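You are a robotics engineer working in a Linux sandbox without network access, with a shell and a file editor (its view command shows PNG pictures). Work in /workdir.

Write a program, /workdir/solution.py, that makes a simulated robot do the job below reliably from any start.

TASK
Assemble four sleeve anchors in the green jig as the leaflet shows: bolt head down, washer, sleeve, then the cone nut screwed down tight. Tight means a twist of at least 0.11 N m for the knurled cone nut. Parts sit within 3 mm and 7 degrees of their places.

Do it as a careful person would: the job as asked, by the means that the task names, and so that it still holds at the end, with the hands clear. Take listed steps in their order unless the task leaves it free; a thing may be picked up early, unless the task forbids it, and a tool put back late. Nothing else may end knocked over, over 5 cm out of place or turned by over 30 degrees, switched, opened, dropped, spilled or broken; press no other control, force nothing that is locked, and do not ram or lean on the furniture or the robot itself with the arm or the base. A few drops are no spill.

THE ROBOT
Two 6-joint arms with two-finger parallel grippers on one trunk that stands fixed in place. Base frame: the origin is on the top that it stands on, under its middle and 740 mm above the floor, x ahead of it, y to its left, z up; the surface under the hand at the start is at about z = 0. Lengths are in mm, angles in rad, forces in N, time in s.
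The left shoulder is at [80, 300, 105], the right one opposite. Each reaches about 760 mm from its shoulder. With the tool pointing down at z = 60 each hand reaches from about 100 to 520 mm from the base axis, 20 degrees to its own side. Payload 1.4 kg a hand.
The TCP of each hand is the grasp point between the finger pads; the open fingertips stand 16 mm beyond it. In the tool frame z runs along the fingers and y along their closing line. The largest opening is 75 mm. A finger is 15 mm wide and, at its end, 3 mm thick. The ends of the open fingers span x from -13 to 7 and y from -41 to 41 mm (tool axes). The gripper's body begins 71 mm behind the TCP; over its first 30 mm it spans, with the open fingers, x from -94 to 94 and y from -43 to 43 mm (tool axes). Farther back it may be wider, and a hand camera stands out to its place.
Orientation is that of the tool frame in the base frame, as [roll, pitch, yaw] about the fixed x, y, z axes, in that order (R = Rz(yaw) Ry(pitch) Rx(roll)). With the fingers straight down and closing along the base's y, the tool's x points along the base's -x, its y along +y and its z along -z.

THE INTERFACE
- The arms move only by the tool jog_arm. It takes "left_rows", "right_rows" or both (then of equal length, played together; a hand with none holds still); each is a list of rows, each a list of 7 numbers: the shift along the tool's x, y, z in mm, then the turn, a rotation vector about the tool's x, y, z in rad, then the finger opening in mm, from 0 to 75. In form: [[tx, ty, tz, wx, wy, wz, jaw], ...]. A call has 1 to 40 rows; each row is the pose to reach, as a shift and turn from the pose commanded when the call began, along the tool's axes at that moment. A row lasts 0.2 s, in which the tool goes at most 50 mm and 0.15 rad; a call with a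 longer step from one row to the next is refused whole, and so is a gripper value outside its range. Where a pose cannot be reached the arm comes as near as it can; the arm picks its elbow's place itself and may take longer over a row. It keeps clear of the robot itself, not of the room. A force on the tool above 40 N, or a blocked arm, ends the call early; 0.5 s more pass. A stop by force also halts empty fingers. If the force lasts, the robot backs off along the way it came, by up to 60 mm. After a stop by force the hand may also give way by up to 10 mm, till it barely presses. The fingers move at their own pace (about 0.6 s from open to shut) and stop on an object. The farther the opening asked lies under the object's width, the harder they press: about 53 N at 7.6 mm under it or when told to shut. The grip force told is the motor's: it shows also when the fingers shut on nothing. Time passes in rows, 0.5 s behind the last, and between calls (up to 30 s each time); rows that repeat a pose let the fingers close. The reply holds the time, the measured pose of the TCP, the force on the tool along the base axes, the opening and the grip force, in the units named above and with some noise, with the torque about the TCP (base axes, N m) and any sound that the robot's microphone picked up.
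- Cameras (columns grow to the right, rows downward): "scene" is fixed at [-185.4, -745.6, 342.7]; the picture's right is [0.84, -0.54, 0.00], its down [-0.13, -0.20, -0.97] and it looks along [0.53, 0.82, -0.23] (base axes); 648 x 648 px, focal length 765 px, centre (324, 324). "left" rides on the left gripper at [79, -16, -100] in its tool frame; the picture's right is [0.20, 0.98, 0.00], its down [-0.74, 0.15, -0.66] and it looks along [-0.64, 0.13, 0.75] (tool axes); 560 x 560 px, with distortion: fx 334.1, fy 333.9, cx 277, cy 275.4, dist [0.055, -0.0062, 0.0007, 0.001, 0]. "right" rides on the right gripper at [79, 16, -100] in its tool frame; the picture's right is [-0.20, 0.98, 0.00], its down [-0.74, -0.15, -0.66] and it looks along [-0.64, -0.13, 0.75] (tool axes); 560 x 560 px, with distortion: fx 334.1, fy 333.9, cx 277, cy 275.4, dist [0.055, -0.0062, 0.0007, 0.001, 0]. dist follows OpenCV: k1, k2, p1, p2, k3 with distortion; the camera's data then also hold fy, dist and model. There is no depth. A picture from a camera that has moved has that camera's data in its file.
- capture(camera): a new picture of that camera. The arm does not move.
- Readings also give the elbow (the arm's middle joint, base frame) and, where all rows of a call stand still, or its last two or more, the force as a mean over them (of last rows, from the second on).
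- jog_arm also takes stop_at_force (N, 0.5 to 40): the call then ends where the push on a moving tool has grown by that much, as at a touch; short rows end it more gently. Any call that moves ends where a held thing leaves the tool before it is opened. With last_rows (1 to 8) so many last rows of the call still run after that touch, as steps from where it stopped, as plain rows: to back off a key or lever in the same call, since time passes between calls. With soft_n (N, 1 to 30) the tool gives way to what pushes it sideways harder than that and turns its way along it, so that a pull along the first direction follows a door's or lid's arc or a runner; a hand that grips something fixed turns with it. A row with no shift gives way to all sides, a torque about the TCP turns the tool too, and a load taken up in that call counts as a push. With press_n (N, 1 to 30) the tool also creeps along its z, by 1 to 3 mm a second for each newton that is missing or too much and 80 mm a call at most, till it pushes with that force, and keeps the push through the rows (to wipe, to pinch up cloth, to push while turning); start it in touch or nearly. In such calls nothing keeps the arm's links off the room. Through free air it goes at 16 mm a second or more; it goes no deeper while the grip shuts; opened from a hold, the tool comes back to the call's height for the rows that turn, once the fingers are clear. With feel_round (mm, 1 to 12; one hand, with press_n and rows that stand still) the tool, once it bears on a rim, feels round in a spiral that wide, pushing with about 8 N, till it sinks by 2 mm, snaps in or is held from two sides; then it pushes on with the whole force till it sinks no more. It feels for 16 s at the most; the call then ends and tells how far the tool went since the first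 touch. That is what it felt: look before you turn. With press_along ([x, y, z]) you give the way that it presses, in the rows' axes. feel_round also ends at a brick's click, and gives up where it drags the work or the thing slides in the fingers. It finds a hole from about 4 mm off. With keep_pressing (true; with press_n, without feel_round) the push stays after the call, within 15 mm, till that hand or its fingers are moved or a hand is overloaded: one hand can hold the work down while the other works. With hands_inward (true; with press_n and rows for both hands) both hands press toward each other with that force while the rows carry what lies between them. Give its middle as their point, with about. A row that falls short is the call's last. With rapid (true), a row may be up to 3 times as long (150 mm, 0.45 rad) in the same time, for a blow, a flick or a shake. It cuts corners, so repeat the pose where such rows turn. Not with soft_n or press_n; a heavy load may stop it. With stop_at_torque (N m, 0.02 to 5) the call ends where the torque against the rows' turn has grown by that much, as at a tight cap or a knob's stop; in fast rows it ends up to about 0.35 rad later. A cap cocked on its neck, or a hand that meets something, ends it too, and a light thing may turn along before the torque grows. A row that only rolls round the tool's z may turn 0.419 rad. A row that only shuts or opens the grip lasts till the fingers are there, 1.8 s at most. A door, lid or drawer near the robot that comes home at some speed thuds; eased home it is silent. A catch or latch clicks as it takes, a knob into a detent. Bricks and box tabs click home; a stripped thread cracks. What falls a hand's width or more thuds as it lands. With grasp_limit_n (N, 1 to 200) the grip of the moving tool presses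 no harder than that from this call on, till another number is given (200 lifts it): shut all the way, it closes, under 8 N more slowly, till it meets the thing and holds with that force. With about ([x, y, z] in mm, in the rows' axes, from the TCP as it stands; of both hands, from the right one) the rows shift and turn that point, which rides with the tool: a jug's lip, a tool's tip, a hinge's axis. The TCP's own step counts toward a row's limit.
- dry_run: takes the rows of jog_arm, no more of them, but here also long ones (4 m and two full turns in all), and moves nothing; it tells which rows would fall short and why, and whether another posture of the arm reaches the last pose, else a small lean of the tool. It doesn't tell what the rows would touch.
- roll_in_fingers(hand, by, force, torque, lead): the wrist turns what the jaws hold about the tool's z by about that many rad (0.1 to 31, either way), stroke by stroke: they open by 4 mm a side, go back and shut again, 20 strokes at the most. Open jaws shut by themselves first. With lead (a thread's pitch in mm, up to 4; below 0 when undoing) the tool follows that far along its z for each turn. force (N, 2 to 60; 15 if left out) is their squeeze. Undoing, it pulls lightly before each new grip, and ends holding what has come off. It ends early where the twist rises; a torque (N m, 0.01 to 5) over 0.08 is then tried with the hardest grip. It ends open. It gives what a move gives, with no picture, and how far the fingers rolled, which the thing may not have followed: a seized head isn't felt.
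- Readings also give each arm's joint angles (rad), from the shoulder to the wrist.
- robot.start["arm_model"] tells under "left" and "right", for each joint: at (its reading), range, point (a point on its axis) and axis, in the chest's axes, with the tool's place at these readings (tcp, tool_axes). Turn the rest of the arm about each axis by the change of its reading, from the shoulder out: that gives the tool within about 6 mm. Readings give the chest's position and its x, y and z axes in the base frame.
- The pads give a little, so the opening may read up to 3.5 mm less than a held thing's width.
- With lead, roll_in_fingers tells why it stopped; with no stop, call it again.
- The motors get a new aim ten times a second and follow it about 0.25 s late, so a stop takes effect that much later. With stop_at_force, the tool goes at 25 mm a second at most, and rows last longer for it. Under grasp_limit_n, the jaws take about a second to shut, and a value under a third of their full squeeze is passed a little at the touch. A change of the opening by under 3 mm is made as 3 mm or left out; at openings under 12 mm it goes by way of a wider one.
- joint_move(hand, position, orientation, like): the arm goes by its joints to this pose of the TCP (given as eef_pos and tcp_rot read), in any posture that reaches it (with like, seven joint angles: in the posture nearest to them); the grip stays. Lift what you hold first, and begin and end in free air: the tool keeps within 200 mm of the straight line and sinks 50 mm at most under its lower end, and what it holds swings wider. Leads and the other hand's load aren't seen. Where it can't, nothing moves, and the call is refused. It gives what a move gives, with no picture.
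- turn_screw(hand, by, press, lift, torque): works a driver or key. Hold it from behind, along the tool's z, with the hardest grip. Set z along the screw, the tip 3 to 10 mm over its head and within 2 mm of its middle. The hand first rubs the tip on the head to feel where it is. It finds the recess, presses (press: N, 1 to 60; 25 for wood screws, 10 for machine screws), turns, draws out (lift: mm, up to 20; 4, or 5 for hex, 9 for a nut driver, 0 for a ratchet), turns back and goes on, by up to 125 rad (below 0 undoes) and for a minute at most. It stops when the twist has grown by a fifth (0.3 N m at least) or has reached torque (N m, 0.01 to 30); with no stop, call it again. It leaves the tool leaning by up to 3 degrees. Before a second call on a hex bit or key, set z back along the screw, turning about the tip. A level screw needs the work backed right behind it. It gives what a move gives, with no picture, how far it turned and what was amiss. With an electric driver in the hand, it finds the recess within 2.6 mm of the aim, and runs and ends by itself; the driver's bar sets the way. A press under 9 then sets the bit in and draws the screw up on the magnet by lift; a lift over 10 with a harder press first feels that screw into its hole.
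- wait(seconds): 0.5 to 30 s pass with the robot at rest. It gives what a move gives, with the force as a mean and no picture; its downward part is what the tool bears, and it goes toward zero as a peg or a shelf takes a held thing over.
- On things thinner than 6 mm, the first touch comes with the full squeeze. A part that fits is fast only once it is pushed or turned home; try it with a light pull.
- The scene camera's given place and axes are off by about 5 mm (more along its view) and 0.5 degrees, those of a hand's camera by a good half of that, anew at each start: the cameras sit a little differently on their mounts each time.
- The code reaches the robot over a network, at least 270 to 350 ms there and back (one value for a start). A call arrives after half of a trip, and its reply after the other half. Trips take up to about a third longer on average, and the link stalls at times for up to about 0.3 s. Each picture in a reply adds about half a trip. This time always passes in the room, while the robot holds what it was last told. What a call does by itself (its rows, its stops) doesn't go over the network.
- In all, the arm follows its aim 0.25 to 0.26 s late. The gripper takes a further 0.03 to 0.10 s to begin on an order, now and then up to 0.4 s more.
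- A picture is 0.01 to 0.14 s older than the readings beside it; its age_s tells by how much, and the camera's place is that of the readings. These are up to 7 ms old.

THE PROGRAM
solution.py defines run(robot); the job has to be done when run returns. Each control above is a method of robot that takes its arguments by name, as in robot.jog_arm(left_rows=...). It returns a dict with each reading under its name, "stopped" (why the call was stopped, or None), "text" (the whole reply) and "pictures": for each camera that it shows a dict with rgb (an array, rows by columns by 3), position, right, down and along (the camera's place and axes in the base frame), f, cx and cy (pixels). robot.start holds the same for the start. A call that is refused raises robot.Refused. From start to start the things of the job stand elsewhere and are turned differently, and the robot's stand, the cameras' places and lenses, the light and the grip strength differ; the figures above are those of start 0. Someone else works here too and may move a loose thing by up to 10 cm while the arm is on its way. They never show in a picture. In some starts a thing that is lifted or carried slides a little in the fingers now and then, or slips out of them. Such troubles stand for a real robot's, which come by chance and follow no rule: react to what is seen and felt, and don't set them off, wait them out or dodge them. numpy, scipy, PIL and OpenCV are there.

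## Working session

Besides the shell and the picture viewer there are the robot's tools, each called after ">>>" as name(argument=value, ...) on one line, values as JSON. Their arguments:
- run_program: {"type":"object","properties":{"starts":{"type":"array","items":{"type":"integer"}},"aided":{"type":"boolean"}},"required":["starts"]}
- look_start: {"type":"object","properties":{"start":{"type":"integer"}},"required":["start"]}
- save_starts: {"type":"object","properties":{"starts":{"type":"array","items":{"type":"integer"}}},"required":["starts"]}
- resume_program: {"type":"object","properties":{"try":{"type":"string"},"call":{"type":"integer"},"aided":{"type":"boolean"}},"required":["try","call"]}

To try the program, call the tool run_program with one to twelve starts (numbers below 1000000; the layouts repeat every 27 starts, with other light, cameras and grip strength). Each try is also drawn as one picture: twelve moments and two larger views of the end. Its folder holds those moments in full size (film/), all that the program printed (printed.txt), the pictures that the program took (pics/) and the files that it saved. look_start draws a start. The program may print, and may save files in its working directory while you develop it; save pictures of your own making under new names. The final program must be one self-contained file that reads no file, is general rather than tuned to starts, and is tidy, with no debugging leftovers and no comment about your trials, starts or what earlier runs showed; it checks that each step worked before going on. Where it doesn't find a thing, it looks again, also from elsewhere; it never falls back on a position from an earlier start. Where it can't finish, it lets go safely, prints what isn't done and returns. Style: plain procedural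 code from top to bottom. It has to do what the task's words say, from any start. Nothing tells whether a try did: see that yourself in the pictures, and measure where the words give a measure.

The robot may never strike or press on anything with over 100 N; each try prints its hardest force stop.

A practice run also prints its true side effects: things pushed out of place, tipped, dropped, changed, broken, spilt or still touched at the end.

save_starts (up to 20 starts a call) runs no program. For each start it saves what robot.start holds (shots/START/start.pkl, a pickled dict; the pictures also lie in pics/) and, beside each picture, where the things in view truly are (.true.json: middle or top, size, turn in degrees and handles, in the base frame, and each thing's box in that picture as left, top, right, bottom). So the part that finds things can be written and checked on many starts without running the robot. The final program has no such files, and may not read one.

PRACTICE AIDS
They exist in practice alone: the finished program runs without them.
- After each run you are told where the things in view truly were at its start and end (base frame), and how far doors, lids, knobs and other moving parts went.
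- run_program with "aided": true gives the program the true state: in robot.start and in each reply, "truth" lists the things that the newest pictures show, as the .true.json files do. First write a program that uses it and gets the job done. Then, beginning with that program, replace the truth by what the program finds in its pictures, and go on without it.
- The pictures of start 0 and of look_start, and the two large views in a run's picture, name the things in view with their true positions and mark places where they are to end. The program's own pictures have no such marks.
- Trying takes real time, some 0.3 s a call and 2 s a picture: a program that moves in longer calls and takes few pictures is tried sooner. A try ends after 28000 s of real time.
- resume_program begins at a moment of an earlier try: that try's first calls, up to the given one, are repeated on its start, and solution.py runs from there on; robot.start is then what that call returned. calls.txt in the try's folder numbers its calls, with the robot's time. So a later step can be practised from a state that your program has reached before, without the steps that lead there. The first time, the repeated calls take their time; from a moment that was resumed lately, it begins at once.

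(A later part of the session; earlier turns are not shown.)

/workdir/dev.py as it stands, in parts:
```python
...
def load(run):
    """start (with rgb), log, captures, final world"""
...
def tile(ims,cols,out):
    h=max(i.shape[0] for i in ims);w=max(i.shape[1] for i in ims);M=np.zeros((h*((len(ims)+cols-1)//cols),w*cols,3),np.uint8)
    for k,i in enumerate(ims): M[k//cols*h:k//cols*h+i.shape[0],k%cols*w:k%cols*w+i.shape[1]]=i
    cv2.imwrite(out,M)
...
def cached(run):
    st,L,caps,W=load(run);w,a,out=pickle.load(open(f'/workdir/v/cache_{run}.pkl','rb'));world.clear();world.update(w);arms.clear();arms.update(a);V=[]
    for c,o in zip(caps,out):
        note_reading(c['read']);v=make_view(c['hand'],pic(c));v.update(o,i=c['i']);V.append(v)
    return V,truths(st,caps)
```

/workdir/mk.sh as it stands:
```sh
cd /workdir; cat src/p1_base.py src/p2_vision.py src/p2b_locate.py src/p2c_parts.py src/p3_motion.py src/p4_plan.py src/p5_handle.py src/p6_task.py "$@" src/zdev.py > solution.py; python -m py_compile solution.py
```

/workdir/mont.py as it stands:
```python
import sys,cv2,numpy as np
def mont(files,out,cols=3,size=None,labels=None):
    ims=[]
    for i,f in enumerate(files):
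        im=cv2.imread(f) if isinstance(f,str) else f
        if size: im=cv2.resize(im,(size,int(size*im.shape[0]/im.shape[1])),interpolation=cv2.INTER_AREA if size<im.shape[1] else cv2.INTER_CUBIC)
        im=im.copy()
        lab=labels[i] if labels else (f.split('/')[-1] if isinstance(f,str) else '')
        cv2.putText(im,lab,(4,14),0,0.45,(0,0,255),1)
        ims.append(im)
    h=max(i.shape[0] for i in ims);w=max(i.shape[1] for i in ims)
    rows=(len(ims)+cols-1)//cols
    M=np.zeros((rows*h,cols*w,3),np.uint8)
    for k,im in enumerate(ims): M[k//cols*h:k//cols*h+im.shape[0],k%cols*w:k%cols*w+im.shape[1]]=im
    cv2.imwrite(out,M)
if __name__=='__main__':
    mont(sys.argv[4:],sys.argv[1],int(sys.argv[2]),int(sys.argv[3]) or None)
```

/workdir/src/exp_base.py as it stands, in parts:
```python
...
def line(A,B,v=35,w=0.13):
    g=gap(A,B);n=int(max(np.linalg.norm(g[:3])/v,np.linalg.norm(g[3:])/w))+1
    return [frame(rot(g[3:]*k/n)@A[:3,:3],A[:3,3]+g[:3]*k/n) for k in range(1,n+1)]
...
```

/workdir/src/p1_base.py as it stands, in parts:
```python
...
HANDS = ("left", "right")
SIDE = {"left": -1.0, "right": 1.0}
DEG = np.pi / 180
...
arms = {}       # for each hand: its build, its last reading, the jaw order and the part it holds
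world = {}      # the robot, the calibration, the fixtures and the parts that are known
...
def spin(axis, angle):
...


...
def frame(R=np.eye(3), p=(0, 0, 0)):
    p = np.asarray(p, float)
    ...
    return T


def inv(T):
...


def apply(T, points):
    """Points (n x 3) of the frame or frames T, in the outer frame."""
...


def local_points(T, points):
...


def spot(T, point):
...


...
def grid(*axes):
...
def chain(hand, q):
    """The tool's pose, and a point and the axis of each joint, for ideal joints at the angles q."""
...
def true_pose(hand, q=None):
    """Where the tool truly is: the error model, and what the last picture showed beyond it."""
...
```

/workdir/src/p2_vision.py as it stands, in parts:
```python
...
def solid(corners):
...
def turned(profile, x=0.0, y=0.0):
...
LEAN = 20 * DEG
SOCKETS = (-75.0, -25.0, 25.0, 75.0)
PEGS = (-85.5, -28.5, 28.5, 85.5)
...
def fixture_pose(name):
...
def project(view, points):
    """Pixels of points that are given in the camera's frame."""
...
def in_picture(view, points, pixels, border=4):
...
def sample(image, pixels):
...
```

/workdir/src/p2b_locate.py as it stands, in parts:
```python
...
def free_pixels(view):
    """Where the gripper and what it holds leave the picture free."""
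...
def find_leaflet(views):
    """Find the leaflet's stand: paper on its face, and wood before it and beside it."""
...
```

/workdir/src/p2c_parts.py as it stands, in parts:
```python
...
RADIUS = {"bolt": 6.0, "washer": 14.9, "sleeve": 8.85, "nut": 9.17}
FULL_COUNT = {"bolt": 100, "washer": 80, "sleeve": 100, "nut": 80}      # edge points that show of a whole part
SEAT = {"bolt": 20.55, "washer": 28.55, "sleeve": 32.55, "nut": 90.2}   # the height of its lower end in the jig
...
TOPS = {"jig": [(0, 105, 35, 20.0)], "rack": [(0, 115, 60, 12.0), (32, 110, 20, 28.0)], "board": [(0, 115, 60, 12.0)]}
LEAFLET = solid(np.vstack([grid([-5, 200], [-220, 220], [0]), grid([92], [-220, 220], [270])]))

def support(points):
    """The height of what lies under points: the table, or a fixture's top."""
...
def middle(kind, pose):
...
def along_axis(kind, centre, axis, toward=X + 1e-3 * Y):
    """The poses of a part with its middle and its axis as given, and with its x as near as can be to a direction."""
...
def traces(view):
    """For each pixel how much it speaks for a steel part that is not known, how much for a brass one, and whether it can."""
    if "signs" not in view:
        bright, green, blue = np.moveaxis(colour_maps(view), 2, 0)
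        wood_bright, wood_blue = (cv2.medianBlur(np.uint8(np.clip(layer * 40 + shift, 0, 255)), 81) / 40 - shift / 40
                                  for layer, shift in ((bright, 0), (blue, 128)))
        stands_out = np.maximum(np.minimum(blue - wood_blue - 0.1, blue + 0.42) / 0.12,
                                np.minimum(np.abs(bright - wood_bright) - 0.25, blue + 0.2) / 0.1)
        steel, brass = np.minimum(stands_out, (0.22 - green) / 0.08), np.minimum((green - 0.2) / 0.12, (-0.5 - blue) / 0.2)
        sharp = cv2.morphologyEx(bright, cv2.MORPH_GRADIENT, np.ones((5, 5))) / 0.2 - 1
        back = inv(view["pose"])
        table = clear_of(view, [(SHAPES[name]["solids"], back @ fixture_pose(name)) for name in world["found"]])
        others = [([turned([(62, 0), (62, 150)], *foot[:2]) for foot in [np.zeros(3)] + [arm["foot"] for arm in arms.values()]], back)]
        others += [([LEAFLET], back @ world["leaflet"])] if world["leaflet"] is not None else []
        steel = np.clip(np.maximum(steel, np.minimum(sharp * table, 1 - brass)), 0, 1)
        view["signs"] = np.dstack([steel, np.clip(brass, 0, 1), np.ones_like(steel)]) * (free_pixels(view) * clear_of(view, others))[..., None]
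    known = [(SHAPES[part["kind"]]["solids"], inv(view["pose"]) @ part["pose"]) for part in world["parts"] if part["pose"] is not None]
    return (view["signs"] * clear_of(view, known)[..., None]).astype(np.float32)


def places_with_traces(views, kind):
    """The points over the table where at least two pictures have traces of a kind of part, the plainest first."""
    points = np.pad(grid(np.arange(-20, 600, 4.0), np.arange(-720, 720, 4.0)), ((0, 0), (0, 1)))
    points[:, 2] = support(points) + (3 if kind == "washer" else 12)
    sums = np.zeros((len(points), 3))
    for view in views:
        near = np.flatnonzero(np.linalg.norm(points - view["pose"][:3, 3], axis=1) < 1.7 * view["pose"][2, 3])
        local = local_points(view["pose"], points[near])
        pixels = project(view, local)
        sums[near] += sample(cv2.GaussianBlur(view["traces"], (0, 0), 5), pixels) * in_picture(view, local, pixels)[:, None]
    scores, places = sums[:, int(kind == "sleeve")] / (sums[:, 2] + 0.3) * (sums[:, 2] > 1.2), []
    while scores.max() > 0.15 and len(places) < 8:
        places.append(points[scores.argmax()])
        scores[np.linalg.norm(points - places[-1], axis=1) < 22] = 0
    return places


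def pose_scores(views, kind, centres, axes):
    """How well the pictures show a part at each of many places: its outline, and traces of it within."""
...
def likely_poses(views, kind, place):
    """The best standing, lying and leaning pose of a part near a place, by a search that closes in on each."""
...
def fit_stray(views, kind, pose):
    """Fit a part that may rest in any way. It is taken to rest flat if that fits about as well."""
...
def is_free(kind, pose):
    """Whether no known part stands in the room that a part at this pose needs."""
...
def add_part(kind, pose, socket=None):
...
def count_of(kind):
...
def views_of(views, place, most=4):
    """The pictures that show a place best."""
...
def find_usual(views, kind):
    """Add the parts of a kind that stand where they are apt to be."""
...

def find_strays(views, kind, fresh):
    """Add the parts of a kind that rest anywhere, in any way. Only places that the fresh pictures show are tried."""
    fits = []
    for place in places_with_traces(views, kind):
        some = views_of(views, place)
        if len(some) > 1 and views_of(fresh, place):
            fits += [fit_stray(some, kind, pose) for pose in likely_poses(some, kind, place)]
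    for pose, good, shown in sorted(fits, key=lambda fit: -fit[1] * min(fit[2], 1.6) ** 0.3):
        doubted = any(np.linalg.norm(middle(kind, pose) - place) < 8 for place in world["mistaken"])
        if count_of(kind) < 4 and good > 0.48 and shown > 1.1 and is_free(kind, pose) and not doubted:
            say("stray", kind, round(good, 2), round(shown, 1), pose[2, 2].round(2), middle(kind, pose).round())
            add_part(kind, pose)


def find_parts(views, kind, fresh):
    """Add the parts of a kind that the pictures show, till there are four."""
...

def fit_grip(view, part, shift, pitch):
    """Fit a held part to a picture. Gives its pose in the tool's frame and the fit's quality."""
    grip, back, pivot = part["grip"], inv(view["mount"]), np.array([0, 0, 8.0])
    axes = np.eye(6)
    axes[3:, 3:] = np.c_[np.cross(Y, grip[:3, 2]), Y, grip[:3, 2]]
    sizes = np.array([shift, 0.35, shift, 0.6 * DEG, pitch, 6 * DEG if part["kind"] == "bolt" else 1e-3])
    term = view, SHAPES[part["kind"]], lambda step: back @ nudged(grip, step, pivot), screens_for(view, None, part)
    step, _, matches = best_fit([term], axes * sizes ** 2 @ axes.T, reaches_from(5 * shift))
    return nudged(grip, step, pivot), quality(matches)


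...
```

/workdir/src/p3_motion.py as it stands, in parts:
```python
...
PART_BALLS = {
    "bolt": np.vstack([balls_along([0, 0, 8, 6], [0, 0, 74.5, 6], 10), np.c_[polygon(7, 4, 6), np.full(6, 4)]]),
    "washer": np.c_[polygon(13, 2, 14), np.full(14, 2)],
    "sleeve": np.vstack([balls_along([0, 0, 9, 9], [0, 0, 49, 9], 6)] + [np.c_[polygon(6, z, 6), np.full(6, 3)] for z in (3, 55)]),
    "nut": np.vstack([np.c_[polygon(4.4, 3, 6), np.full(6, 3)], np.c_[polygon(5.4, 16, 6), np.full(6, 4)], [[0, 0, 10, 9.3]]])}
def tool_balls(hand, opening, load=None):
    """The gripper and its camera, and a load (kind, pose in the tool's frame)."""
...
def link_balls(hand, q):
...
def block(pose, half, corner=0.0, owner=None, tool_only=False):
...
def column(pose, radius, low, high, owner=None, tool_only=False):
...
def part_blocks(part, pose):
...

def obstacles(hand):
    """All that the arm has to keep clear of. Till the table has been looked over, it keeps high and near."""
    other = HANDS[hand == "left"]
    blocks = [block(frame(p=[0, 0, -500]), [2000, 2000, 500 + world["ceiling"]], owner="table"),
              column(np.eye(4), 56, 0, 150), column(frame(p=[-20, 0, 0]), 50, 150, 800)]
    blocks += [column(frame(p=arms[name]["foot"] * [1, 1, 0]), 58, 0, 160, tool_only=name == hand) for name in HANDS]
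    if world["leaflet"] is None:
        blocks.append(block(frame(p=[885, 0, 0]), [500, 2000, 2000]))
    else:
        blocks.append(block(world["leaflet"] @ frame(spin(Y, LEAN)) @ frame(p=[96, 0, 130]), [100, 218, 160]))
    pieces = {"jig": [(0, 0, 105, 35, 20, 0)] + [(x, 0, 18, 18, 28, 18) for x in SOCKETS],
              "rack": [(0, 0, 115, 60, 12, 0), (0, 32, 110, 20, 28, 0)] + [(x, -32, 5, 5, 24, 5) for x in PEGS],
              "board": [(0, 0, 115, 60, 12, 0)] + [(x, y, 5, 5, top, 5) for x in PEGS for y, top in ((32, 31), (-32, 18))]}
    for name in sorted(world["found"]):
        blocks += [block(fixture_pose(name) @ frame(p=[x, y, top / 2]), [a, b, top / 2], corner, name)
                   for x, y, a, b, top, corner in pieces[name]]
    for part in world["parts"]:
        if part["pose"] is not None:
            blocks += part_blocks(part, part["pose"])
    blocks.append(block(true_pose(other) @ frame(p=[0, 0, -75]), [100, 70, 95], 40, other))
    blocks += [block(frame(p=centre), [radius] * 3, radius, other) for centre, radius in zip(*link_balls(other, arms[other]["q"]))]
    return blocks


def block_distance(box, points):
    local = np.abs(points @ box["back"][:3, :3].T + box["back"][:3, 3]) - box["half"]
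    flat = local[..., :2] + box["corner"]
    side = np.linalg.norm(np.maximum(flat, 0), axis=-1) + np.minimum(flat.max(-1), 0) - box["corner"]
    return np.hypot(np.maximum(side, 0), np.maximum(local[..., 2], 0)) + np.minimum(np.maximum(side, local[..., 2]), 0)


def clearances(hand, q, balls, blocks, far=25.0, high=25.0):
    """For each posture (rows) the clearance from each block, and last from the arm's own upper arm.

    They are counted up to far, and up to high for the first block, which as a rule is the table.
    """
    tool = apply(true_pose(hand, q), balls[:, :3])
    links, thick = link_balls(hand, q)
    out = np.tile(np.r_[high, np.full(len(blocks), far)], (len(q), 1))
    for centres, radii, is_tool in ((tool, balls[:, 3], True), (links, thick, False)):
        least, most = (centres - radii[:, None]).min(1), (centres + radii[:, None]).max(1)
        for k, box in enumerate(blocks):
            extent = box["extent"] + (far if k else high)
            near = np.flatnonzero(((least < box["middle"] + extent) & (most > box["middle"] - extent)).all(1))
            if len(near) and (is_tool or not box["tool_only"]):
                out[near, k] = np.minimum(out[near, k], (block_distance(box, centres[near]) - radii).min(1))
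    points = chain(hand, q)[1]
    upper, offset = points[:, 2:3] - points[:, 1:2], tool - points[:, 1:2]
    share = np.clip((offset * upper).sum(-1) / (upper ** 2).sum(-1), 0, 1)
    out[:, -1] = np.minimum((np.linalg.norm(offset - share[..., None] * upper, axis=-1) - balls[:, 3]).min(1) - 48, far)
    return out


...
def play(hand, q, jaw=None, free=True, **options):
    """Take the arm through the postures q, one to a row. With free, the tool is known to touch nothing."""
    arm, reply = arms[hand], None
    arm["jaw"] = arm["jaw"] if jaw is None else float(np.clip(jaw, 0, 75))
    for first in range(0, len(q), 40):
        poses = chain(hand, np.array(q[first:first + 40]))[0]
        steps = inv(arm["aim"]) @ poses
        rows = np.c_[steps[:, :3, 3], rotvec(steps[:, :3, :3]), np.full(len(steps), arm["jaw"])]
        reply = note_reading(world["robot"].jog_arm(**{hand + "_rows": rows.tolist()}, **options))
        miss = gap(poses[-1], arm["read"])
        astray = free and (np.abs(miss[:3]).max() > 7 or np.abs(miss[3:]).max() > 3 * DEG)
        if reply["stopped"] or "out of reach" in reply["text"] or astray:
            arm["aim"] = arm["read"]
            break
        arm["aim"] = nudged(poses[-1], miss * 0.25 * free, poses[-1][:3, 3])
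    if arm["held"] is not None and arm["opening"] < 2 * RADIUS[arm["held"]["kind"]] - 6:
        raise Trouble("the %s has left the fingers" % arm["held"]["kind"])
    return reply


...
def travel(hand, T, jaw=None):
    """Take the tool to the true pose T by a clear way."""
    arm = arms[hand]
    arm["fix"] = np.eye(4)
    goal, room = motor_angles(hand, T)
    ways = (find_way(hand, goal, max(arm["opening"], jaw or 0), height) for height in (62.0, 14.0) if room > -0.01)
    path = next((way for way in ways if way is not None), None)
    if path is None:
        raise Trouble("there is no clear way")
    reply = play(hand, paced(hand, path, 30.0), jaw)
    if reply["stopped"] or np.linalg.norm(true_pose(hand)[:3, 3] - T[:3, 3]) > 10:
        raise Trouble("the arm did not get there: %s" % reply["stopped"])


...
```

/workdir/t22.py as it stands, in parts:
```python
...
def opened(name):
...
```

```bash
cd /workdir && export OMP_NUM_THREADS=1 && cat > t30.py <<'EOF'
# why are nuts missed: places with traces vs truth
exec(open('t22.py').read())
for name in sys.argv[1:]:
    V,T=cached(name);T=[t for d in T.values() for t in d.values()];world.update(mistaken=[],parts=[]);find_leaflet(V)
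    for kind in KINDS[:3]: find_parts(V,kind,V)
    print(name,[count_of(k) for k in KINDS],'leaflet',world['leaflet'] is not None and world['leaflet'][:2,3])
    for v in V: v['traces']=traces(v)
    print(' places',[p[:2].round().tolist() for p in places_with_traces(V,'nut')])
    print(' truth',sorted({(*np.round(t['centre']).tolist(),t['tilt']) for t in T if 'nut' in t['name']}))
    b=fixture_pose('board')[:3,3];vs=views_of(V,b)
    tile([np.hstack([v['rgb'][:330,:,::-1],np.uint8(v['traces'][:330]*255)]) for v in vs[:3]],1,f'v/n_{name}.png')
EOF
(python t30.py 009_start8 009_start5 > v/o1.txt 2>&1 &); python t30.py 009_start10 009_start7; sleep 3; cat v/o1.txt
```

```text
009_start10 [3, 4, 4, 0] leaflet [430.9  259.92]
 places [[256.0, -164.0], [176.0, -376.0], [160.0, -404.0], [196.0, -460.0], [152.0, -352.0], [172.0, -476.0], [340.0, -44.0], [188.0, -432.0]]
 truth [(243.0, 17.0, 22.0, 0), (258.0, -159.0, 9.0, 90), (274.0, 55.0, 22.0, 0), (336.0, -40.0, 10.0, 0)]
009_start7 [4, 4, 4, 0] leaflet [405.66 161.64]
 places [[352.0, -52.0], [216.0, -64.0], [108.0, 204.0], [252.0, -48.0], [300.0, -200.0], [216.0, -480.0], [332.0, -40.0], [60.0, 204.0]]
 truth [(201.0, -59.0, 22.0, 0), (286.0, -195.0, 22.0, 0), (342.0, -53.0, 9.0, 90)]
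009_start8 [4, 4, 4, 0] leaflet [409.54 228.29]
 places [[180.0, -464.0], [176.0, -432.0], [176.0, -368.0], [76.0, 204.0], [176.0, -500.0], [200.0, -384.0], [220.0, 60.0], [304.0, 64.0]]
 truth [(228.0, 55.0, 22.0, 0), (255.0, -92.0, 22.0, 0), (313.0, 59.0, 22.0, 0)]
009_start5 [4, 4, 4, 0] leaflet [414.2   37.82]
 places [[288.0, -360.0], [188.0, -212.0], [224.0, -232.0], [280.0, -252.0], [340.0, 592.0], [364.0, 592.0], [304.0, 588.0], [96.0, -216.0]]
 truth [(190.0, -207.0, 10.0, 0), (227.0, -238.0, 22.0, 0), (274.0, -254.0, 22.0, 0), (290.0, -361.0, 9.0, 90)]
```

View /workdir/v/n_009_start8.png

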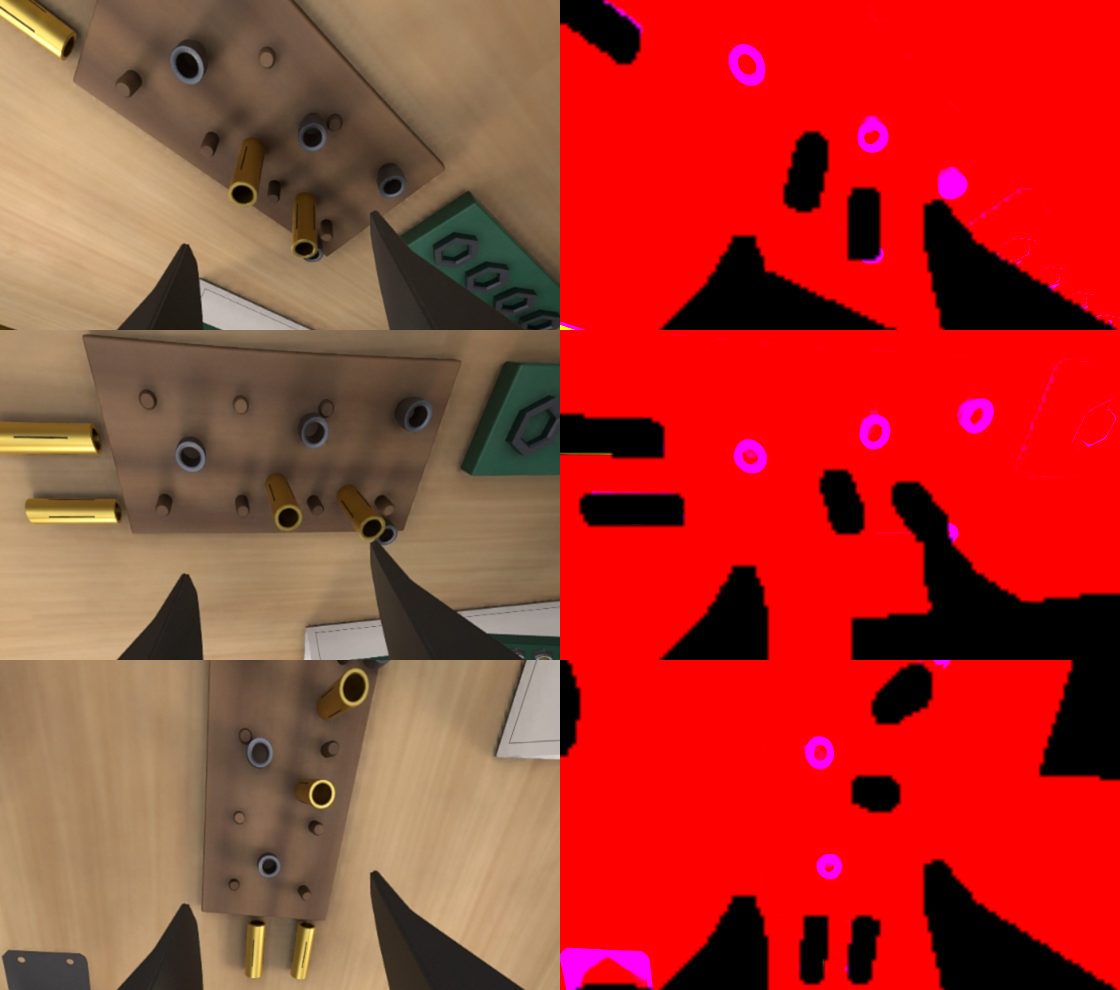

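View /workdir/v/n_009_start5.png

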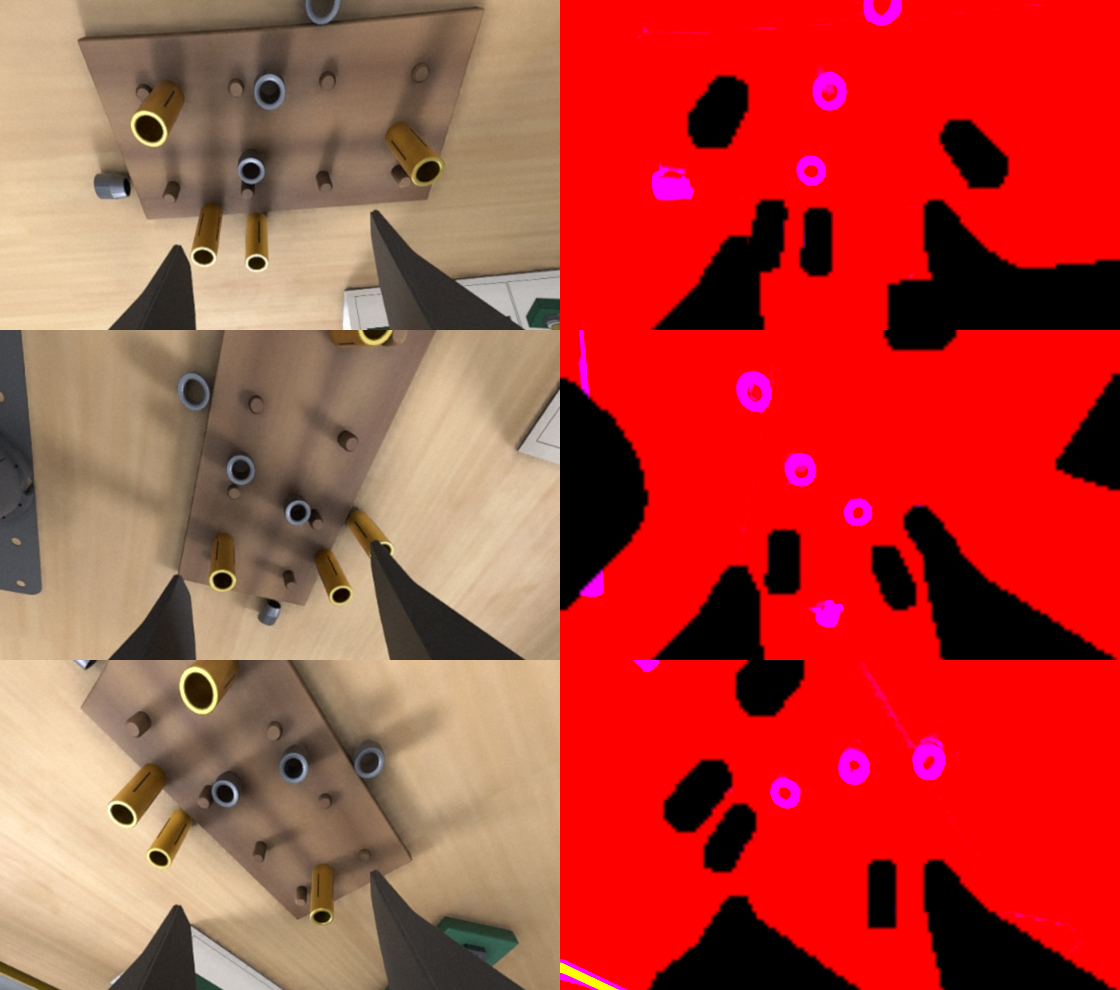

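```bash
cd /workdir && export OMP_NUM_THREADS=1 && cat > t31.py <<'EOF'
exec(open('t22.py').read())
name=sys.argv[1]
V,T=cached(name);T=[t for d in T.values() for t in d.values()];world.update(mistaken=[],parts=[]);find_leaflet(V)
for kind in KINDS[:3]: find_parts(V,kind,V)
for v in V: v['traces']=traces(v)
for p in eval(sys.argv[2]):
    place=np.r_[p,0.];place[2]=support(place[None])[0]+12;some=views_of(V,place)
    print(place,len(some))
    c=place.copy();c[2]=support(place[None])[0]+10
    G=c+grid(np.arange(-10,10.1,1),np.arange(-10,10.1,1),[0]);s=pose_scores(some,'nut',G,np.tile(Z,(len(G),1)));print('  grid best',s.max(),G[s.argmax()])
    pose=along_axis('nut',G[s.argmax()],Z);f=fit_stray(some,'nut',pose);print('  fit',f[1:],middle('nut',f[0]),f[0][2,2])
    for q in likely_poses(some,'nut',place):
        f=fit_stray(some,'nut',q);print('  likely',middle('nut',q),q[2,2].round(2),pose_scores(some,'nut',middle('nut',q)[None],q[None,:3,2]),'fit',np.round(f[1:],2),middle('nut',f[0]),f[0][2,2].round(2))
EOF
(python t31.py 009_start5 "[[224,-232],[280,-252]]" > v/o1.txt 2>&1 &); python t31.py 009_start8 "[[220,60],[304,64],[248,-88]]"; sleep 3; cat v/o1.txt
```

```text
[220.  60.  24.] 4
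  grid best 3.3835260311377606 [216.  59.  22.]
  fit (np.float64(0.8343143477785765), 3.675) [215.82  58.89  21.71] 0.9999980857297818
  likely [215.81  58.39  22.22] 1.0 [3.47] fit [0.83 3.68] [215.82  58.89  21.71] 1.0
  likely [217.17  59.67  21.13] 0.0 [2.58] fit [0.44 3.99] [217.64  59.38  21.22] 0.0
  likely [216.28  58.66  21.71] 1.0 [3.48] fit [0.83 3.68] [215.82  58.89  21.7 ] 1.0
[304.  64.  24.] 4
  grid best 3.2419133330943515 [301.  64.  22.]
  fit (np.float64(0.7406638118436768), 3.3375) [300.65  63.68  21.75] 0.9999997328514579
  likely [301.08  63.12  22.05] -1.0 [3.47] fit [0.74 3.34] [300.66  63.67  21.74] 1.0
  likely [300.84  62.71  22.74] 0.0 [2.69] fit [0.48 2.98] [300.94  62.3   21.12] 0.0
  likely [302.53  61.7   19.41] -1.0 [3.35] fit [0.74 3.34] [300.66  63.67  21.74] 1.0
[248. -88.  24.] 4
  grid best 3.594554503770044 [246. -88.  22.]
  fit (np.float64(0.8428928287817025), 3.75) [245.55 -87.56  21.88] 0.9999996643040995
  likely [245.7  -87.73  21.98] 1.0 [3.64] fit [0.84 3.75] [245.55 -87.56  21.89] 1.0
  likely [248.08 -87.72  21.07] 0.0 [2.69] fit [0.42 4.12] [248.16 -87.95  21.12] 0.0
  likely [247.95 -87.92  22.08] 0.98 [3.72] fit [0.84 3.75] [245.56 -87.57  21.87] 1.0
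[ 224. -232.   24.] 4
  grid best 3.9160780124707926 [ 224. -237.   22.]
  fit (np.float64(0.8392574247918823), 3.6875) [ 223.76 -237.03   22.07] 0.9999944859471978
  likely [ 223.94 -237.41   22.44] 1.0 [3.99] fit [0.84 3.69] [ 223.76 -237.03   22.07] 1.0
  likely [ 225.71 -235.99   23.35] 0.97 [4.03] fit [0.84 3.69] [ 223.76 -237.03   22.07] 1.0
[ 280. -252.   24.] 4
  grid best 3.8136104644373092 [ 271. -253.   22.]
  fit (np.float64(0.8097152237590103), 4.1625) [ 270.77 -252.83   22.22] 0.9999980981931255
  likely [ 271.05 -252.99   22.01] 1.0 [3.82] fit [0.81 4.16] [ 270.77 -252.83   22.22] 1.0
  likely [ 274.94 -253.92   25.75] 0.0 [3.17] fit [0.39 3.86] [ 278.94 -253.21   21.23] 0.0
  likely [ 275.73 -254.49   24.67] 0.84 [4.11] fit [0.8  4.16] [ 270.92 -252.87   22.01] 1.0
```

```bash
cd /workdir && export OMP_NUM_THREADS=1 && cat > t32.py <<'EOF'
# top view mosaic
exec(open('t22.py').read())
ims=[]
for name in sys.argv[1:]:
    V,T=cached(name) if name.startswith('009') else opened(name);world.update(mistaken=[],parts=[])
    xs,ys=np.arange(560,-120,-1.),np.arange(700,-700,-1.);P=np.pad(grid(xs,ys),((0,0),(0,1)));acc=np.zeros((len(P),3));w=np.zeros(len(P))
    for v in V:
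        l=local_points(v['pose'],P);px=project(v,l);k=(in_picture(v,l,px)&(sample(free_pixels(v),px)>.9))*(v['pose'][2,3]/np.linalg.norm(l,axis=1))**20
        acc+=sample(v['rgb'].astype(np.float32),px)*k[:,None];w+=k
    im=np.ascontiguousarray(np.uint8(acc/np.maximum(w,1e-20)[:,None]).reshape(len(xs),-1,3)[...,::-1])
    for x in range(-100,560,100): cv2.line(im,(0,560-x),(1400,560-x),(0,0,255),1)
    for y in range(-600,700,100): cv2.line(im,(700-y,0),(700-y,680),(0,0,255),1)
    ims.append(im)
tile(ims,1,'v/a.png')
EOF
python t32.py 009_start8 009_start10
```

```text
(no output)
```

View /workdir/v/a.png

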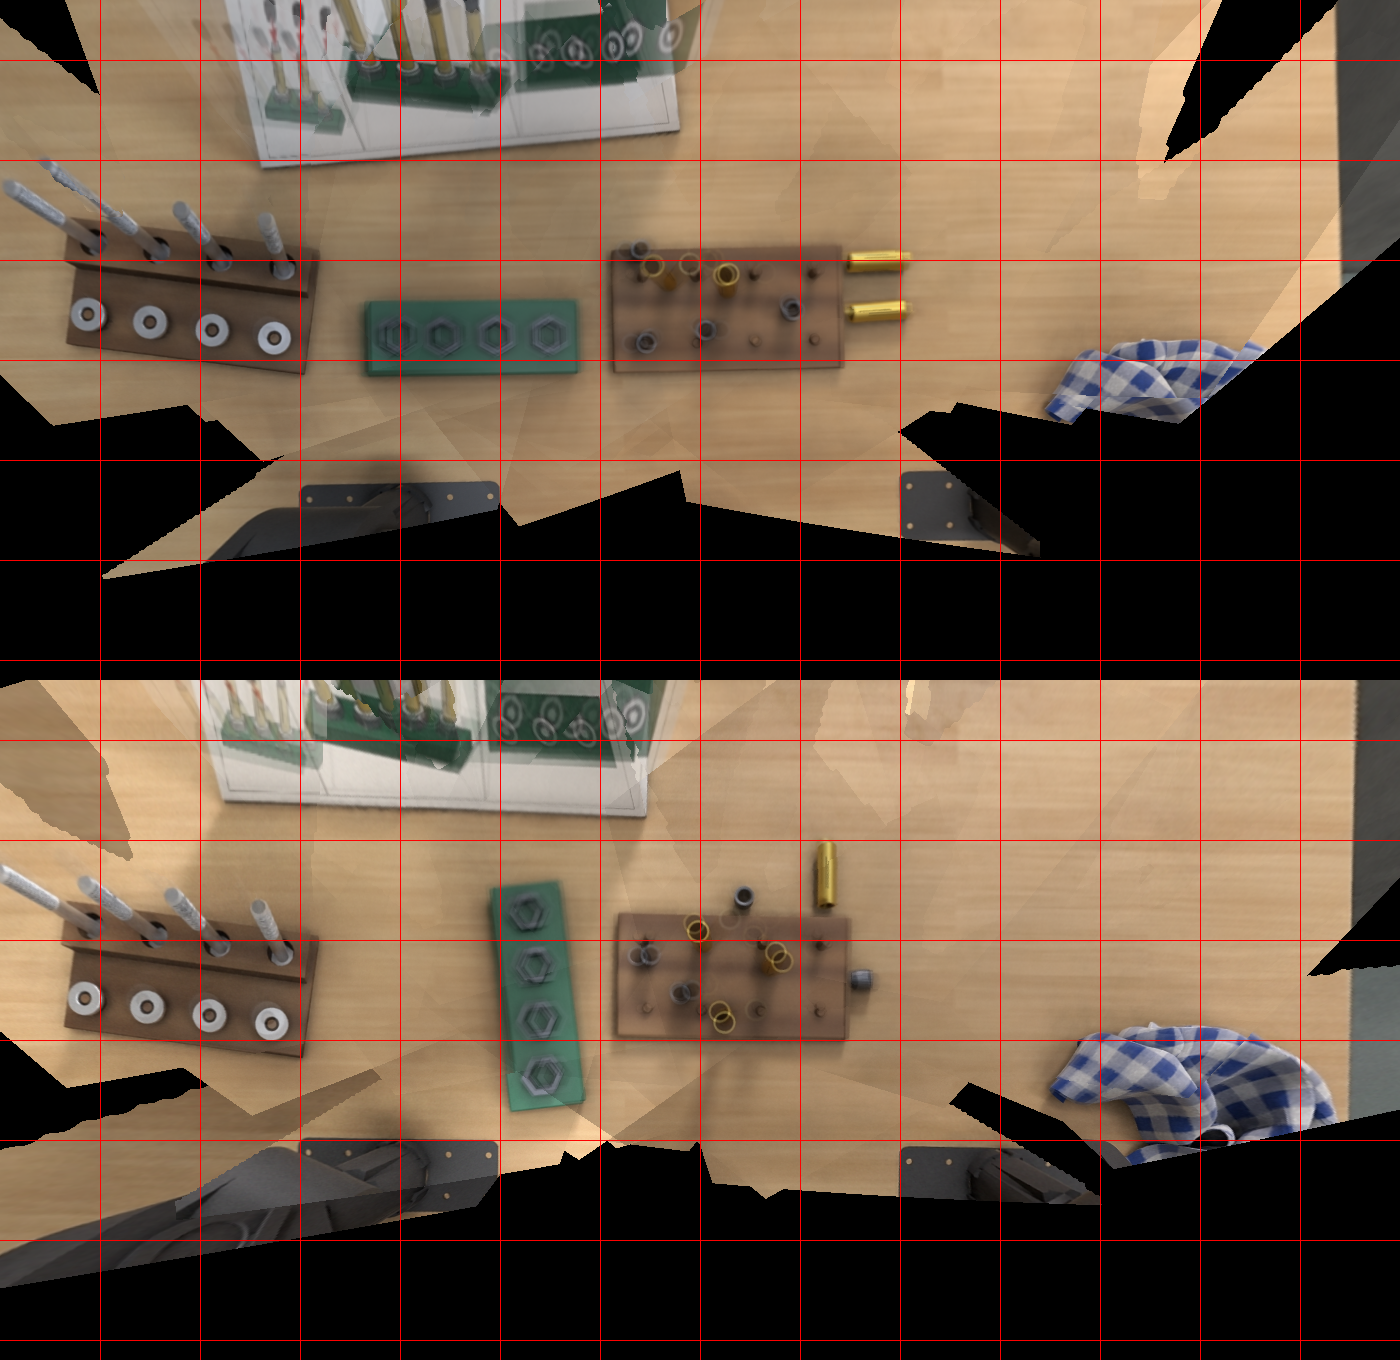

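```bash
cd /workdir && export OMP_NUM_THREADS=1 && cat > t33.py <<'EOF'
exec(open('dev.py').read())
out,w,a=pickle.load(open('runs/015_start4/probe.pkl','rb'));world.update(w);arms.update(a);world['state'][:48]=0
good,bad=pickle.load(open('v/body.pkl','rb'))
def F(S):
    R=[];TT=[];PP=[]
    for h in HANDS:
        q=np.array([s[1] for s in S if s[0]==h]);T,P,A=chain(h,q)
        M=np.diag([1,-SIDE[h],1,1]);T=M@T@M;P=P*[1,-SIDE[h],1]
        c=clearances(h,q,tool_balls(h,30),obstacles(h),150.,150.)
        R.append(c);TT.append(T);PP.append(P)
    return np.vstack(R),np.vstack(TT),np.vstack(PP)
cb,Tb,Pb=F(bad);cg,Tg,Pg=F(good)
fb=(cb.min(1)>2);fg=(cg.min(1)>2)
Tb,Pb,Tg,Pg=Tb[fb],Pb[fb],Tg[fg],Pg[fg]
near=np.linalg.norm(Tg[:,:3,3]-[60,300,105],axis=1)<250
print(len(Tb),len(Tg),near.sum())
np.set_printoptions(precision=0)
for T,P,c in zip(Tb,Pb,cb[fb]): print(T[:3,3],'z',(T[:3,2]*100),'x',(T[:3,0]*100),'centre',P[4],'foot in tool',spot(inv(T),[60,300,105]),spot(inv(T),[60,300,30]),c[1:3],c[3:5].min().round())
EOF
python t33.py
```

```text
34 6863 4080
[132. 237. 106.] z [ 12.   1. -99.] x [-99. -11. -12.] centre [157. 240. 277.] foot in tool [65. 71. -7.] [73. 71. 68.] [149. 150.] 8.0
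[ 40. 100. 123.] z [ 39. -45. -80.] x [91.  6. 41.] centre [-65. 172. 238.] foot in tool [  22. -189.  -67.] [  -9. -221.   -7.] [28. 34.] 76.0
[ 69. -68.  43.] z [-28. -28. -92.] x [ 47.  79. -38.] centre [ 95. -57. 213.] foot in tool [ 265. -213. -156.] [ 293. -206.  -87.] [ 2. 20.] 98.0
[110. 379.  66.] z [-39. -37. -84.] x [-31. -81.  50.] centre [188. 477. 185.] foot in tool [99. 15. 16.] [62. -0. 79.] [150. 150.] 25.0
[ 27. 390.  73.] z [ 37. -42. -83.] x [-56. -81.  16.] centre [-10. 495. 204.] foot in tool [ 60. -78.  23.] [ 48. -38.  85.] [150. 150.] 17.0
[117. 210.  58.] z [-31.  34. -89.] x [34. 91. 23.] centre [153. 113. 196.] foot in tool [ 73. -91.   6.] [ 56. -61.  73.] [76. 99.] 28.0
[154. 179.  32.] z [ 54.  18. -82.] x [-69. -48. -55.] centre [ 95. 171. 194.] foot in tool [-33. 141. -89.] [  8. 151. -28.] [46. 91.] 40.0
[ 67. 389. 117.] z [  -9.    3. -100.] x [ 72. -69.  -9.] centre [ 51. 415. 287.] foot in tool [58. 68. 10.] [64. 65. 85.] [150.  83.] 5.0
[ 72. 214.  61.] z [-47.  35. -81.] x [39. 91. 16.] centre [132. 117. 189.] foot in tool [ 80. -55.  -1.] [ 68. -13.  60.] [63. 81.] 14.0
[103. 387.  73.] z [-40. -41. -82.] x [-91.   6.  41.] centre [210. 452. 192.] foot in tool [ 47. -87.  27.] [ 17. -57.  88.] [150. 150.] 17.0
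[109. 137.  59.] z [-10. -11. -99.] x [-50. -85.  15.] centre [148. 192. 217.] foot in tool [-108.  127.  -58.] [-119.  124.   16.] [47. 66.] 28.0
[133. 219.  52.] z [-22.  37. -90.] x [-75. -66.  -8.] centre [203. 187. 206.] foot in tool [ -3. 121.  -2.] [ 3. 90. 66.] [ 84. 106.] 30.0
[ 80. 176. 135.] z [ 21. -53. -82.] x [98. 14. 15.] centre [  2. 258. 265.] foot in tool [  -7. -120.  -45.] [ -18. -161.   16.] [108. 109.] 3.0
[110. 179.  65.] z [ -6.  29. -96.] x [56. 81. 21.] centre [ 96.  96. 215.] foot in tool [  78. -112.   -0.] [ 62. -96.  71.] [37. 43.] 45.0
[ 98. 193.  78.] z [-48. -14. -87.] x [ 64.  63. -45.] centre [149. 189. 242.] foot in tool [  30. -110.  -20.] [ 64. -95.  45.] [ 92. 111.] 20.0
[ 49. 407.  94.] z [ 20.   1. -98.] x [-81. -55. -17.] centre [ 52. 429. 265.] foot in tool [ 48. -96. -10.] [ 61. -89.  64.] [150.  93.] 13.0
[ 48. 429.  66.] z [-12.  -7. -99.] x [ 90. -43.  -8.] centre [ 28. 459. 234.] foot in tool [ 63. 115. -31.] [ 69. 106.  43.] [150. 134.] 38.0
[199. 237.  42.] z [ -8.  16. -98.] x [90. 43. -0.] centre [172. 191. 205.] foot in tool [ -99. -125.  -41.] [ -99. -112.   33.] [148. 150.] 27.0
[ 67. 124.  79.] z [-35. -14. -93.] x [-44. -85.  30.] centre [144. 185. 220.] foot in tool [-139.  102.  -47.] [-161.   84.   23.] [46. 50.] 20.0
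[219. 280.  86.] z [ 11. -29. -95.] x [ 51. -80.  30.] centre [179. 364. 231.] foot in tool [-92. 127. -41.] [-115.  122.   31.] [150. 143.] 26.0
[ 67. 435.  69.] z [ -9.  -9. -99.] x [-92. -38.  12.] centre [123. 467. 228.] foot in tool [  63. -123.  -23.] [  54. -119.   51.] [150. 146.] 39.0
[119. 163.  76.] z [ 43. -41. -80.] x [90. 25. 35.] centre [  8. 221. 195.] foot in tool [  -8. -109. -104.] [ -35. -145.  -44.] [74. 91.] 10.0
[206. 247. 141.] z [ 31. -47. -83.] x [ 25. -80.  55.] centre [144. 361. 254.] foot in tool [-98. 119. -40.] [-139.  129.   22.] [150. 113.] 12.0
[106. 160.  50.] z [-49. -49. -72.] x [ 49.  53. -69.] centre [167. 218. 200.] foot in tool [  13. -132.  -85.] [  65. -130.  -31.] [107. 127.] 32.0
[183. 282.  67.] z [  2. -35. -94.] x [-17. -92.  34.] centre [187. 380. 208.] foot in tool [ 17. 121. -45.] [ -8. 127.  26.] [150. 150.] 22.0
[113. 405. 100.] z [ 16. -13. -98.] x [-61.  77. -20.] centre [114. 392. 271.] foot in tool [ -49. -107.   -1.] [ -34. -111.   73.] [149.  73.] 9.0
[109. 195.  64.] z [ -6.  33. -94.] x [-58. -78. -23.] centre [145. 174. 231.] foot in tool [-63. 106.  -1.] [-45.  87.  70.] [47. 68.] 17.0
[128. 236.  57.] z [-59.  29. -75.] x [53. 85. -9.] centre [203. 150. 186.] foot in tool [  15. -102.   23.] [ 21. -53.  79.] [124. 142.] 13.0
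[ 92. 433.  52.] z [-36. -43. -83.] x [ 93. -27. -26.] centre [111. 517. 201.] foot in tool [ -8. 145.  25.] [ 12. 108.  87.] [150. 150.] 57.0
[171. 324. 113.] z [ 18. -34. -92.] x [ 49. -78.  39.] centre [119. 416. 249.] foot in tool [-39. 107.  -5.] [-68. 105.  64.] [150. 105.] 12.0
[124. 156. 129.] z [ 23. -69. -69.] x [-73. -59.  34.] centre [119. 296. 229.] foot in tool [-46. 118. -97.] [-71. 166. -46.] [132. 119.] 6.0
[126. 228.  59.] z [-30.  41. -86.] x [79. 62.  2.] centre [141. 133. 202.] foot in tool [  -7. -108.    9.] [ -8. -70.  74.] [ 91. 105.] 18.0
[ 51. 163.  71.] z [-32.  17. -93.] x [-83.  42.  36.] centre [141. 117. 211.] foot in tool [ 63. 126. -12.] [ 36. 126.  59.] [68. 85.] 56.0
[197. 343.  90.] z [-14.  80. -59.] x [46. 58. 68.] centre [199. 185. 158.] foot in tool [ -77. -119.  -24.] [-128.  -86.   20.] [150. 150.] 23.0
```

```bash
cd /workdir && export OMP_NUM_THREADS=1 && cat >> t33.py <<'EOF'
own=np.hypot(*(Tb[:,:2,3]-[60,300]).T)<175
res=[]
for x in (-40,-20,0,20):
  for z in (-100,-70,-40,-10):
    for lo,hi in ((105,105),(60,105),(30,160),(105,160),(60,130)):
        def d(T):
            p=spot(T,[x,0,z]);return np.linalg.norm(p-np.c_[np.tile([60,300],(len(p),1)),np.clip(p[:,2],lo,hi)],axis=1)
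        b,g=d(Tb[own]),d(Tg[near]);t=np.percentile(b,90)
        res.append(((g<t).sum(),x,z,lo,hi,np.percentile(b,[0,10,25,50,75,90,100]).round(),np.percentile(g,[0,.1,1,3]).round()))
for r in sorted(res,key=lambda r:r[0])[:8]: print(r)
EOF
python t33.py | tail -8
```

```text
(np.int64(241), -20, -70, 105, 105, array([115., 127., 131., 140., 148., 155., 173.]), array([118., 121., 135., 145.]))
(np.int64(241), -20, -70, 60, 105, array([115., 127., 131., 140., 148., 155., 173.]), array([118., 121., 135., 145.]))
(np.int64(287), -20, -100, 105, 105, array([110., 137., 145., 154., 164., 168., 191.]), array([113., 120., 141., 155.]))
(np.int64(287), -20, -100, 60, 105, array([110., 137., 145., 154., 164., 168., 191.]), array([113., 120., 141., 155.]))
(np.int64(312), -40, -70, 105, 105, array([119., 127., 136., 143., 157., 167., 177.]), array([121., 127., 141., 151.]))
(np.int64(313), -40, -70, 60, 105, array([119., 127., 136., 143., 157., 167., 177.]), array([121., 127., 141., 151.]))
(np.int64(323), -40, -40, 105, 105, array([113., 123., 131., 134., 149., 161., 167.]), array([119., 123., 136., 145.]))
(np.int64(323), -40, -40, 60, 105, array([113., 122., 130., 134., 148., 161., 167.]), array([119., 123., 135., 145.]))
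```

```bash
cd /workdir && python - <<'EOF'
import re
def sub(path, a, b, n=1):
    s=open(path).read(); assert s.count(a)>=1,(path,a); assert n!=1 or s.count(a)==1,(path,a,s.count(a)); open(path,'w').write(s.replace(a,b))
P='src/p2c_parts.py'
sub(P,'''        others = [([turned([(62, 0), (62, 150)], *foot[:2]) for foot in [np.zeros(3)] + [arm["foot"] for arm in arms.values()]], back)]
''','''        others = [(STAND, back @ frame(p=foot * [1, 1, 0])) for foot in (arms["left"]["foot"], arms["right"]["foot"])]
''')
sub(P,'''LEAFLET = solid(''','''STAND = [turned([(58, 0), (58, 150)]), solid(grid([-46, 46], [-106, 106], [0, 6]))]   # an arm's foot and its plate
LEAFLET = solid(''')
sub(P,'''    points = np.pad(grid(np.arange(-20, 600, 4.0), np.arange(-720, 720, 4.0)), ((0, 0), (0, 1)))
''','''    points = grid(np.arange(-20, 600, 4.0), np.arange(-720, 720, 4.0), [0.0])
''')
sub(P,'''    while scores.max() > 0.15 and len(places) < 8:
''','''    scores -= 1.5 * cv2.blur(scores.reshape(-1, 360), (21, 21)).ravel()     # what is much larger is no part
    while scores.max() > 0.13 and len(places) < 10:
''')
s=open(P).read()
a=s.index('def find_strays'); b=s.index('def fit_grip')
s=s[:a]+'''def could_rest(kind, pose):
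    """Whether a part at a pose would bear on something, without reaching into it."""
    balls = PART_BALLS[kind]
    clear = min((block_distance(box, apply(pose, balls[:, :3])) - balls[:, 3]).min() for box in things(pegs=False))
    return -2.5 < min(clear, (apply(pose, balls[:, :3])[:, 2] - balls[:, 3]).min()) < 3


def find_strays(views, kind, fresh):
    """Add the parts of a kind that rest anywhere, in any way. Only places that the fresh pictures show are tried.

    Gives the poses that fit fairly but not well enough to be sure.
    """
    doubts = []
    for view in views:
        view["traces"] = traces(view)
    for place in places_with_traces(views, kind):
        some = views_of(views, place)
        if count_of(kind) == 4 or len(some) < 2 or not views_of(fresh, place):
            continue
        fits = [fit_stray(some, kind, pose) for pose in likely_poses(some, kind, place)]
        for pose, good, shown in sorted(fits, key=lambda fit: -fit[1] * min(fit[2], 1.6) ** 0.3):
            if good > SURE and shown > 1.1 and is_free(kind, pose) and count_of(kind) < 4:
                say("stray", kind, round(good, 2), round(shown, 1), pose[2, 2].round(2), middle(kind, pose).round())
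                add_part(kind, pose)
            elif good > 0.45 and shown > 0.6 and could_rest(kind, pose):
                doubts.append((good, pose))
    return [pose for _, pose in sorted(doubts, key=lambda doubt: -doubt[0])]


def find_parts(views, kind, fresh):
    """Add the parts of a kind that the pictures show, till there are four. Gives the poses that are in doubt."""
    before, doubts = None, []
    if count_of(kind) < 4:
        find_usual(views, kind)
    while before != count_of(kind) < 4:
        before, doubts = count_of(kind), find_strays(views, kind, fresh)
    return doubts


'''+s[b:]
s=s.replace('''FULL_COUNT =''','''SURE = 0.66                                                             # the quality of a fit that leaves no doubt
FULL_COUNT =''',1)
open(P,'w').write(s)

P='src/p3_motion.py'
s=open(P).read()
a=s.index('def obstacles'); b=s.index('def block_distance')
s=s[:a]+'''def things(pegs=True):
    """The fixtures and the parts that are not held."""
    pieces = {"jig": [(0, 0, 105, 35, 20, 0)] + [(x, 0, 18, 18, 28, 18) for x in SOCKETS],
              "rack": [(0, 0, 115, 60, 12, 0), (0, 32, 110, 20, 28, 0)] + [(x, -32, 5, 5, 24, 5) for x in PEGS * pegs],
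              "board": [(0, 0, 115, 60, 12, 0)] + [(x, y, 5, 5, top, 5) for x in PEGS * pegs for y, top in ((32, 31), (-32, 18))]}
    blocks = [block(fixture_pose(name) @ frame(p=[x, y, top / 2]), [a, b, top / 2], corner, name)
              for name in sorted(world["found"]) for x, y, a, b, top, corner in pieces[name]]
    return blocks + [box for part in world["parts"] if part["pose"] is not None for box in part_blocks(part, part["pose"])]


def obstacles(hand):
    """All that the arm has to keep clear of. Till the table has been looked over, it keeps high and near."""
    other = HANDS[hand == "left"]
    blocks = [block(frame(p=[0, 0, -500]), [2000, 2000, 500 + world["ceiling"]], owner="table"),
              column(np.eye(4), 56, 0, 150), column(frame(p=[-20, 0, 0]), 50, 150, 800)]
    for name in HANDS:
        foot = frame(p=arms[name]["foot"] * [1, 1, 0])
        blocks += [column(foot, 58, 0, 160, tool_only=name == hand), block(foot, [42, 102, 5])]
    if world["leaflet"] is None:
        blocks.append(block(frame(p=[885, 0, 0]), [500, 2000, 2000]))
    else:
        blocks.append(block(world["leaflet"] @ frame(spin(Y, LEAN)) @ frame(p=[96, 0, 130]), [100, 218, 160]))
    blocks.append(block(true_pose(other) @ frame(p=[0, 0, -75]), [100, 70, 95], 40, other))
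    blocks += [block(frame(p=centre), [radius] * 3, radius, other) for centre, radius in zip(*link_balls(other, arms[other]["q"]))]
    return blocks + things()


'''+s[b:]
open(P,'w').write(s)
sub(P,'''    """For each posture (rows) the clearance from each block, and last from the arm's own upper arm.

    They are counted up to far, and up to high for the first block, which as a rule is the table.
    """
    tool = apply(true_pose(hand, q), balls[:, :3])
''','''    """For each posture (rows) the clearance from each block, and last from the arm itself.

    They are counted up to far, and up to high for the first block, which as a rule is the table.
    The robot keeps its gripper well away from its shoulder, so room there counts for less.
    """
    poses = true_pose(hand, q)
    tool = apply(poses, balls[:, :3])
''')
sub(P,'''    out[:, -1] = np.minimum((np.linalg.norm(offset - share[..., None] * upper, axis=-1) - balls[:, 3]).min(1) - 48, far)
''','''    own = (np.linalg.norm(offset - share[..., None] * upper, axis=-1) - balls[:, 3]).min(1) - 48
    shoulder = (np.linalg.norm(spot(poses, [-20, 0, -70]) - arms[hand]["foot"], axis=1) - 120) / 4
    out[:, -1] = np.minimum(np.minimum(own, shoulder), far)
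''')
sub(P,'''        astray = free and (np.abs(miss[:3]).max() > 7 or np.abs(miss[3:]).max() > 3 * DEG)
        if reply["stopped"] or "out of reach" in reply["text"] or astray:
''','''        if "out of reach" in reply["text"]:
            reply = dict(reply, stopped=reply["stopped"] or "out of reach")
        if reply["stopped"] or free and (np.abs(miss[:3]).max() > 14 or np.abs(miss[3:]).max() > 5 * DEG):
''')
sub(P,'''T[:3, 3]) > 10:''','''T[:3, 3]) > 16:''')
EOF
grep -n "out of reach" -r runs/014_start*/say.txt | head -5; python - <<'EOF'
import pickle,re,collections
C=collections.Counter()
for r in ('014_start0','014_start1','014_start4','014_start6'):
    st,L,W=pickle.load(open(f'/workdir/runs/{r}/log.pkl','rb'))[:3]
    for e in L:
        if e['name']=='jog_arm':
            for x in e['reply']['text'].split('\n'):
                if not re.match(r'(t:|left_|right_|chest)',x): C[re.sub(r'-?[\d.]+','#',x)[:260]]+=1
for k,v in C.most_common(): print(v,k)
EOF
```

```text
1219 left joints allow a turn about the tool's z of: [#, #]
440 right joints allow a turn about the tool's z of: [#, #]
30 stopped in row # (left hand): the torque grew by the amount asked; the commanded pose is now the measured one
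12 right hand out of reach, approached as far as the arm can: row # (row #: the arm would meet the robot's body; short by # mm and # rad)
2 stopped in row # (right hand): the held thing left the tool; the commanded pose is now the measured one
2 stopped in row # (left hand): the held thing left the tool; the commanded pose is now the measured one
1 heard: thud
```

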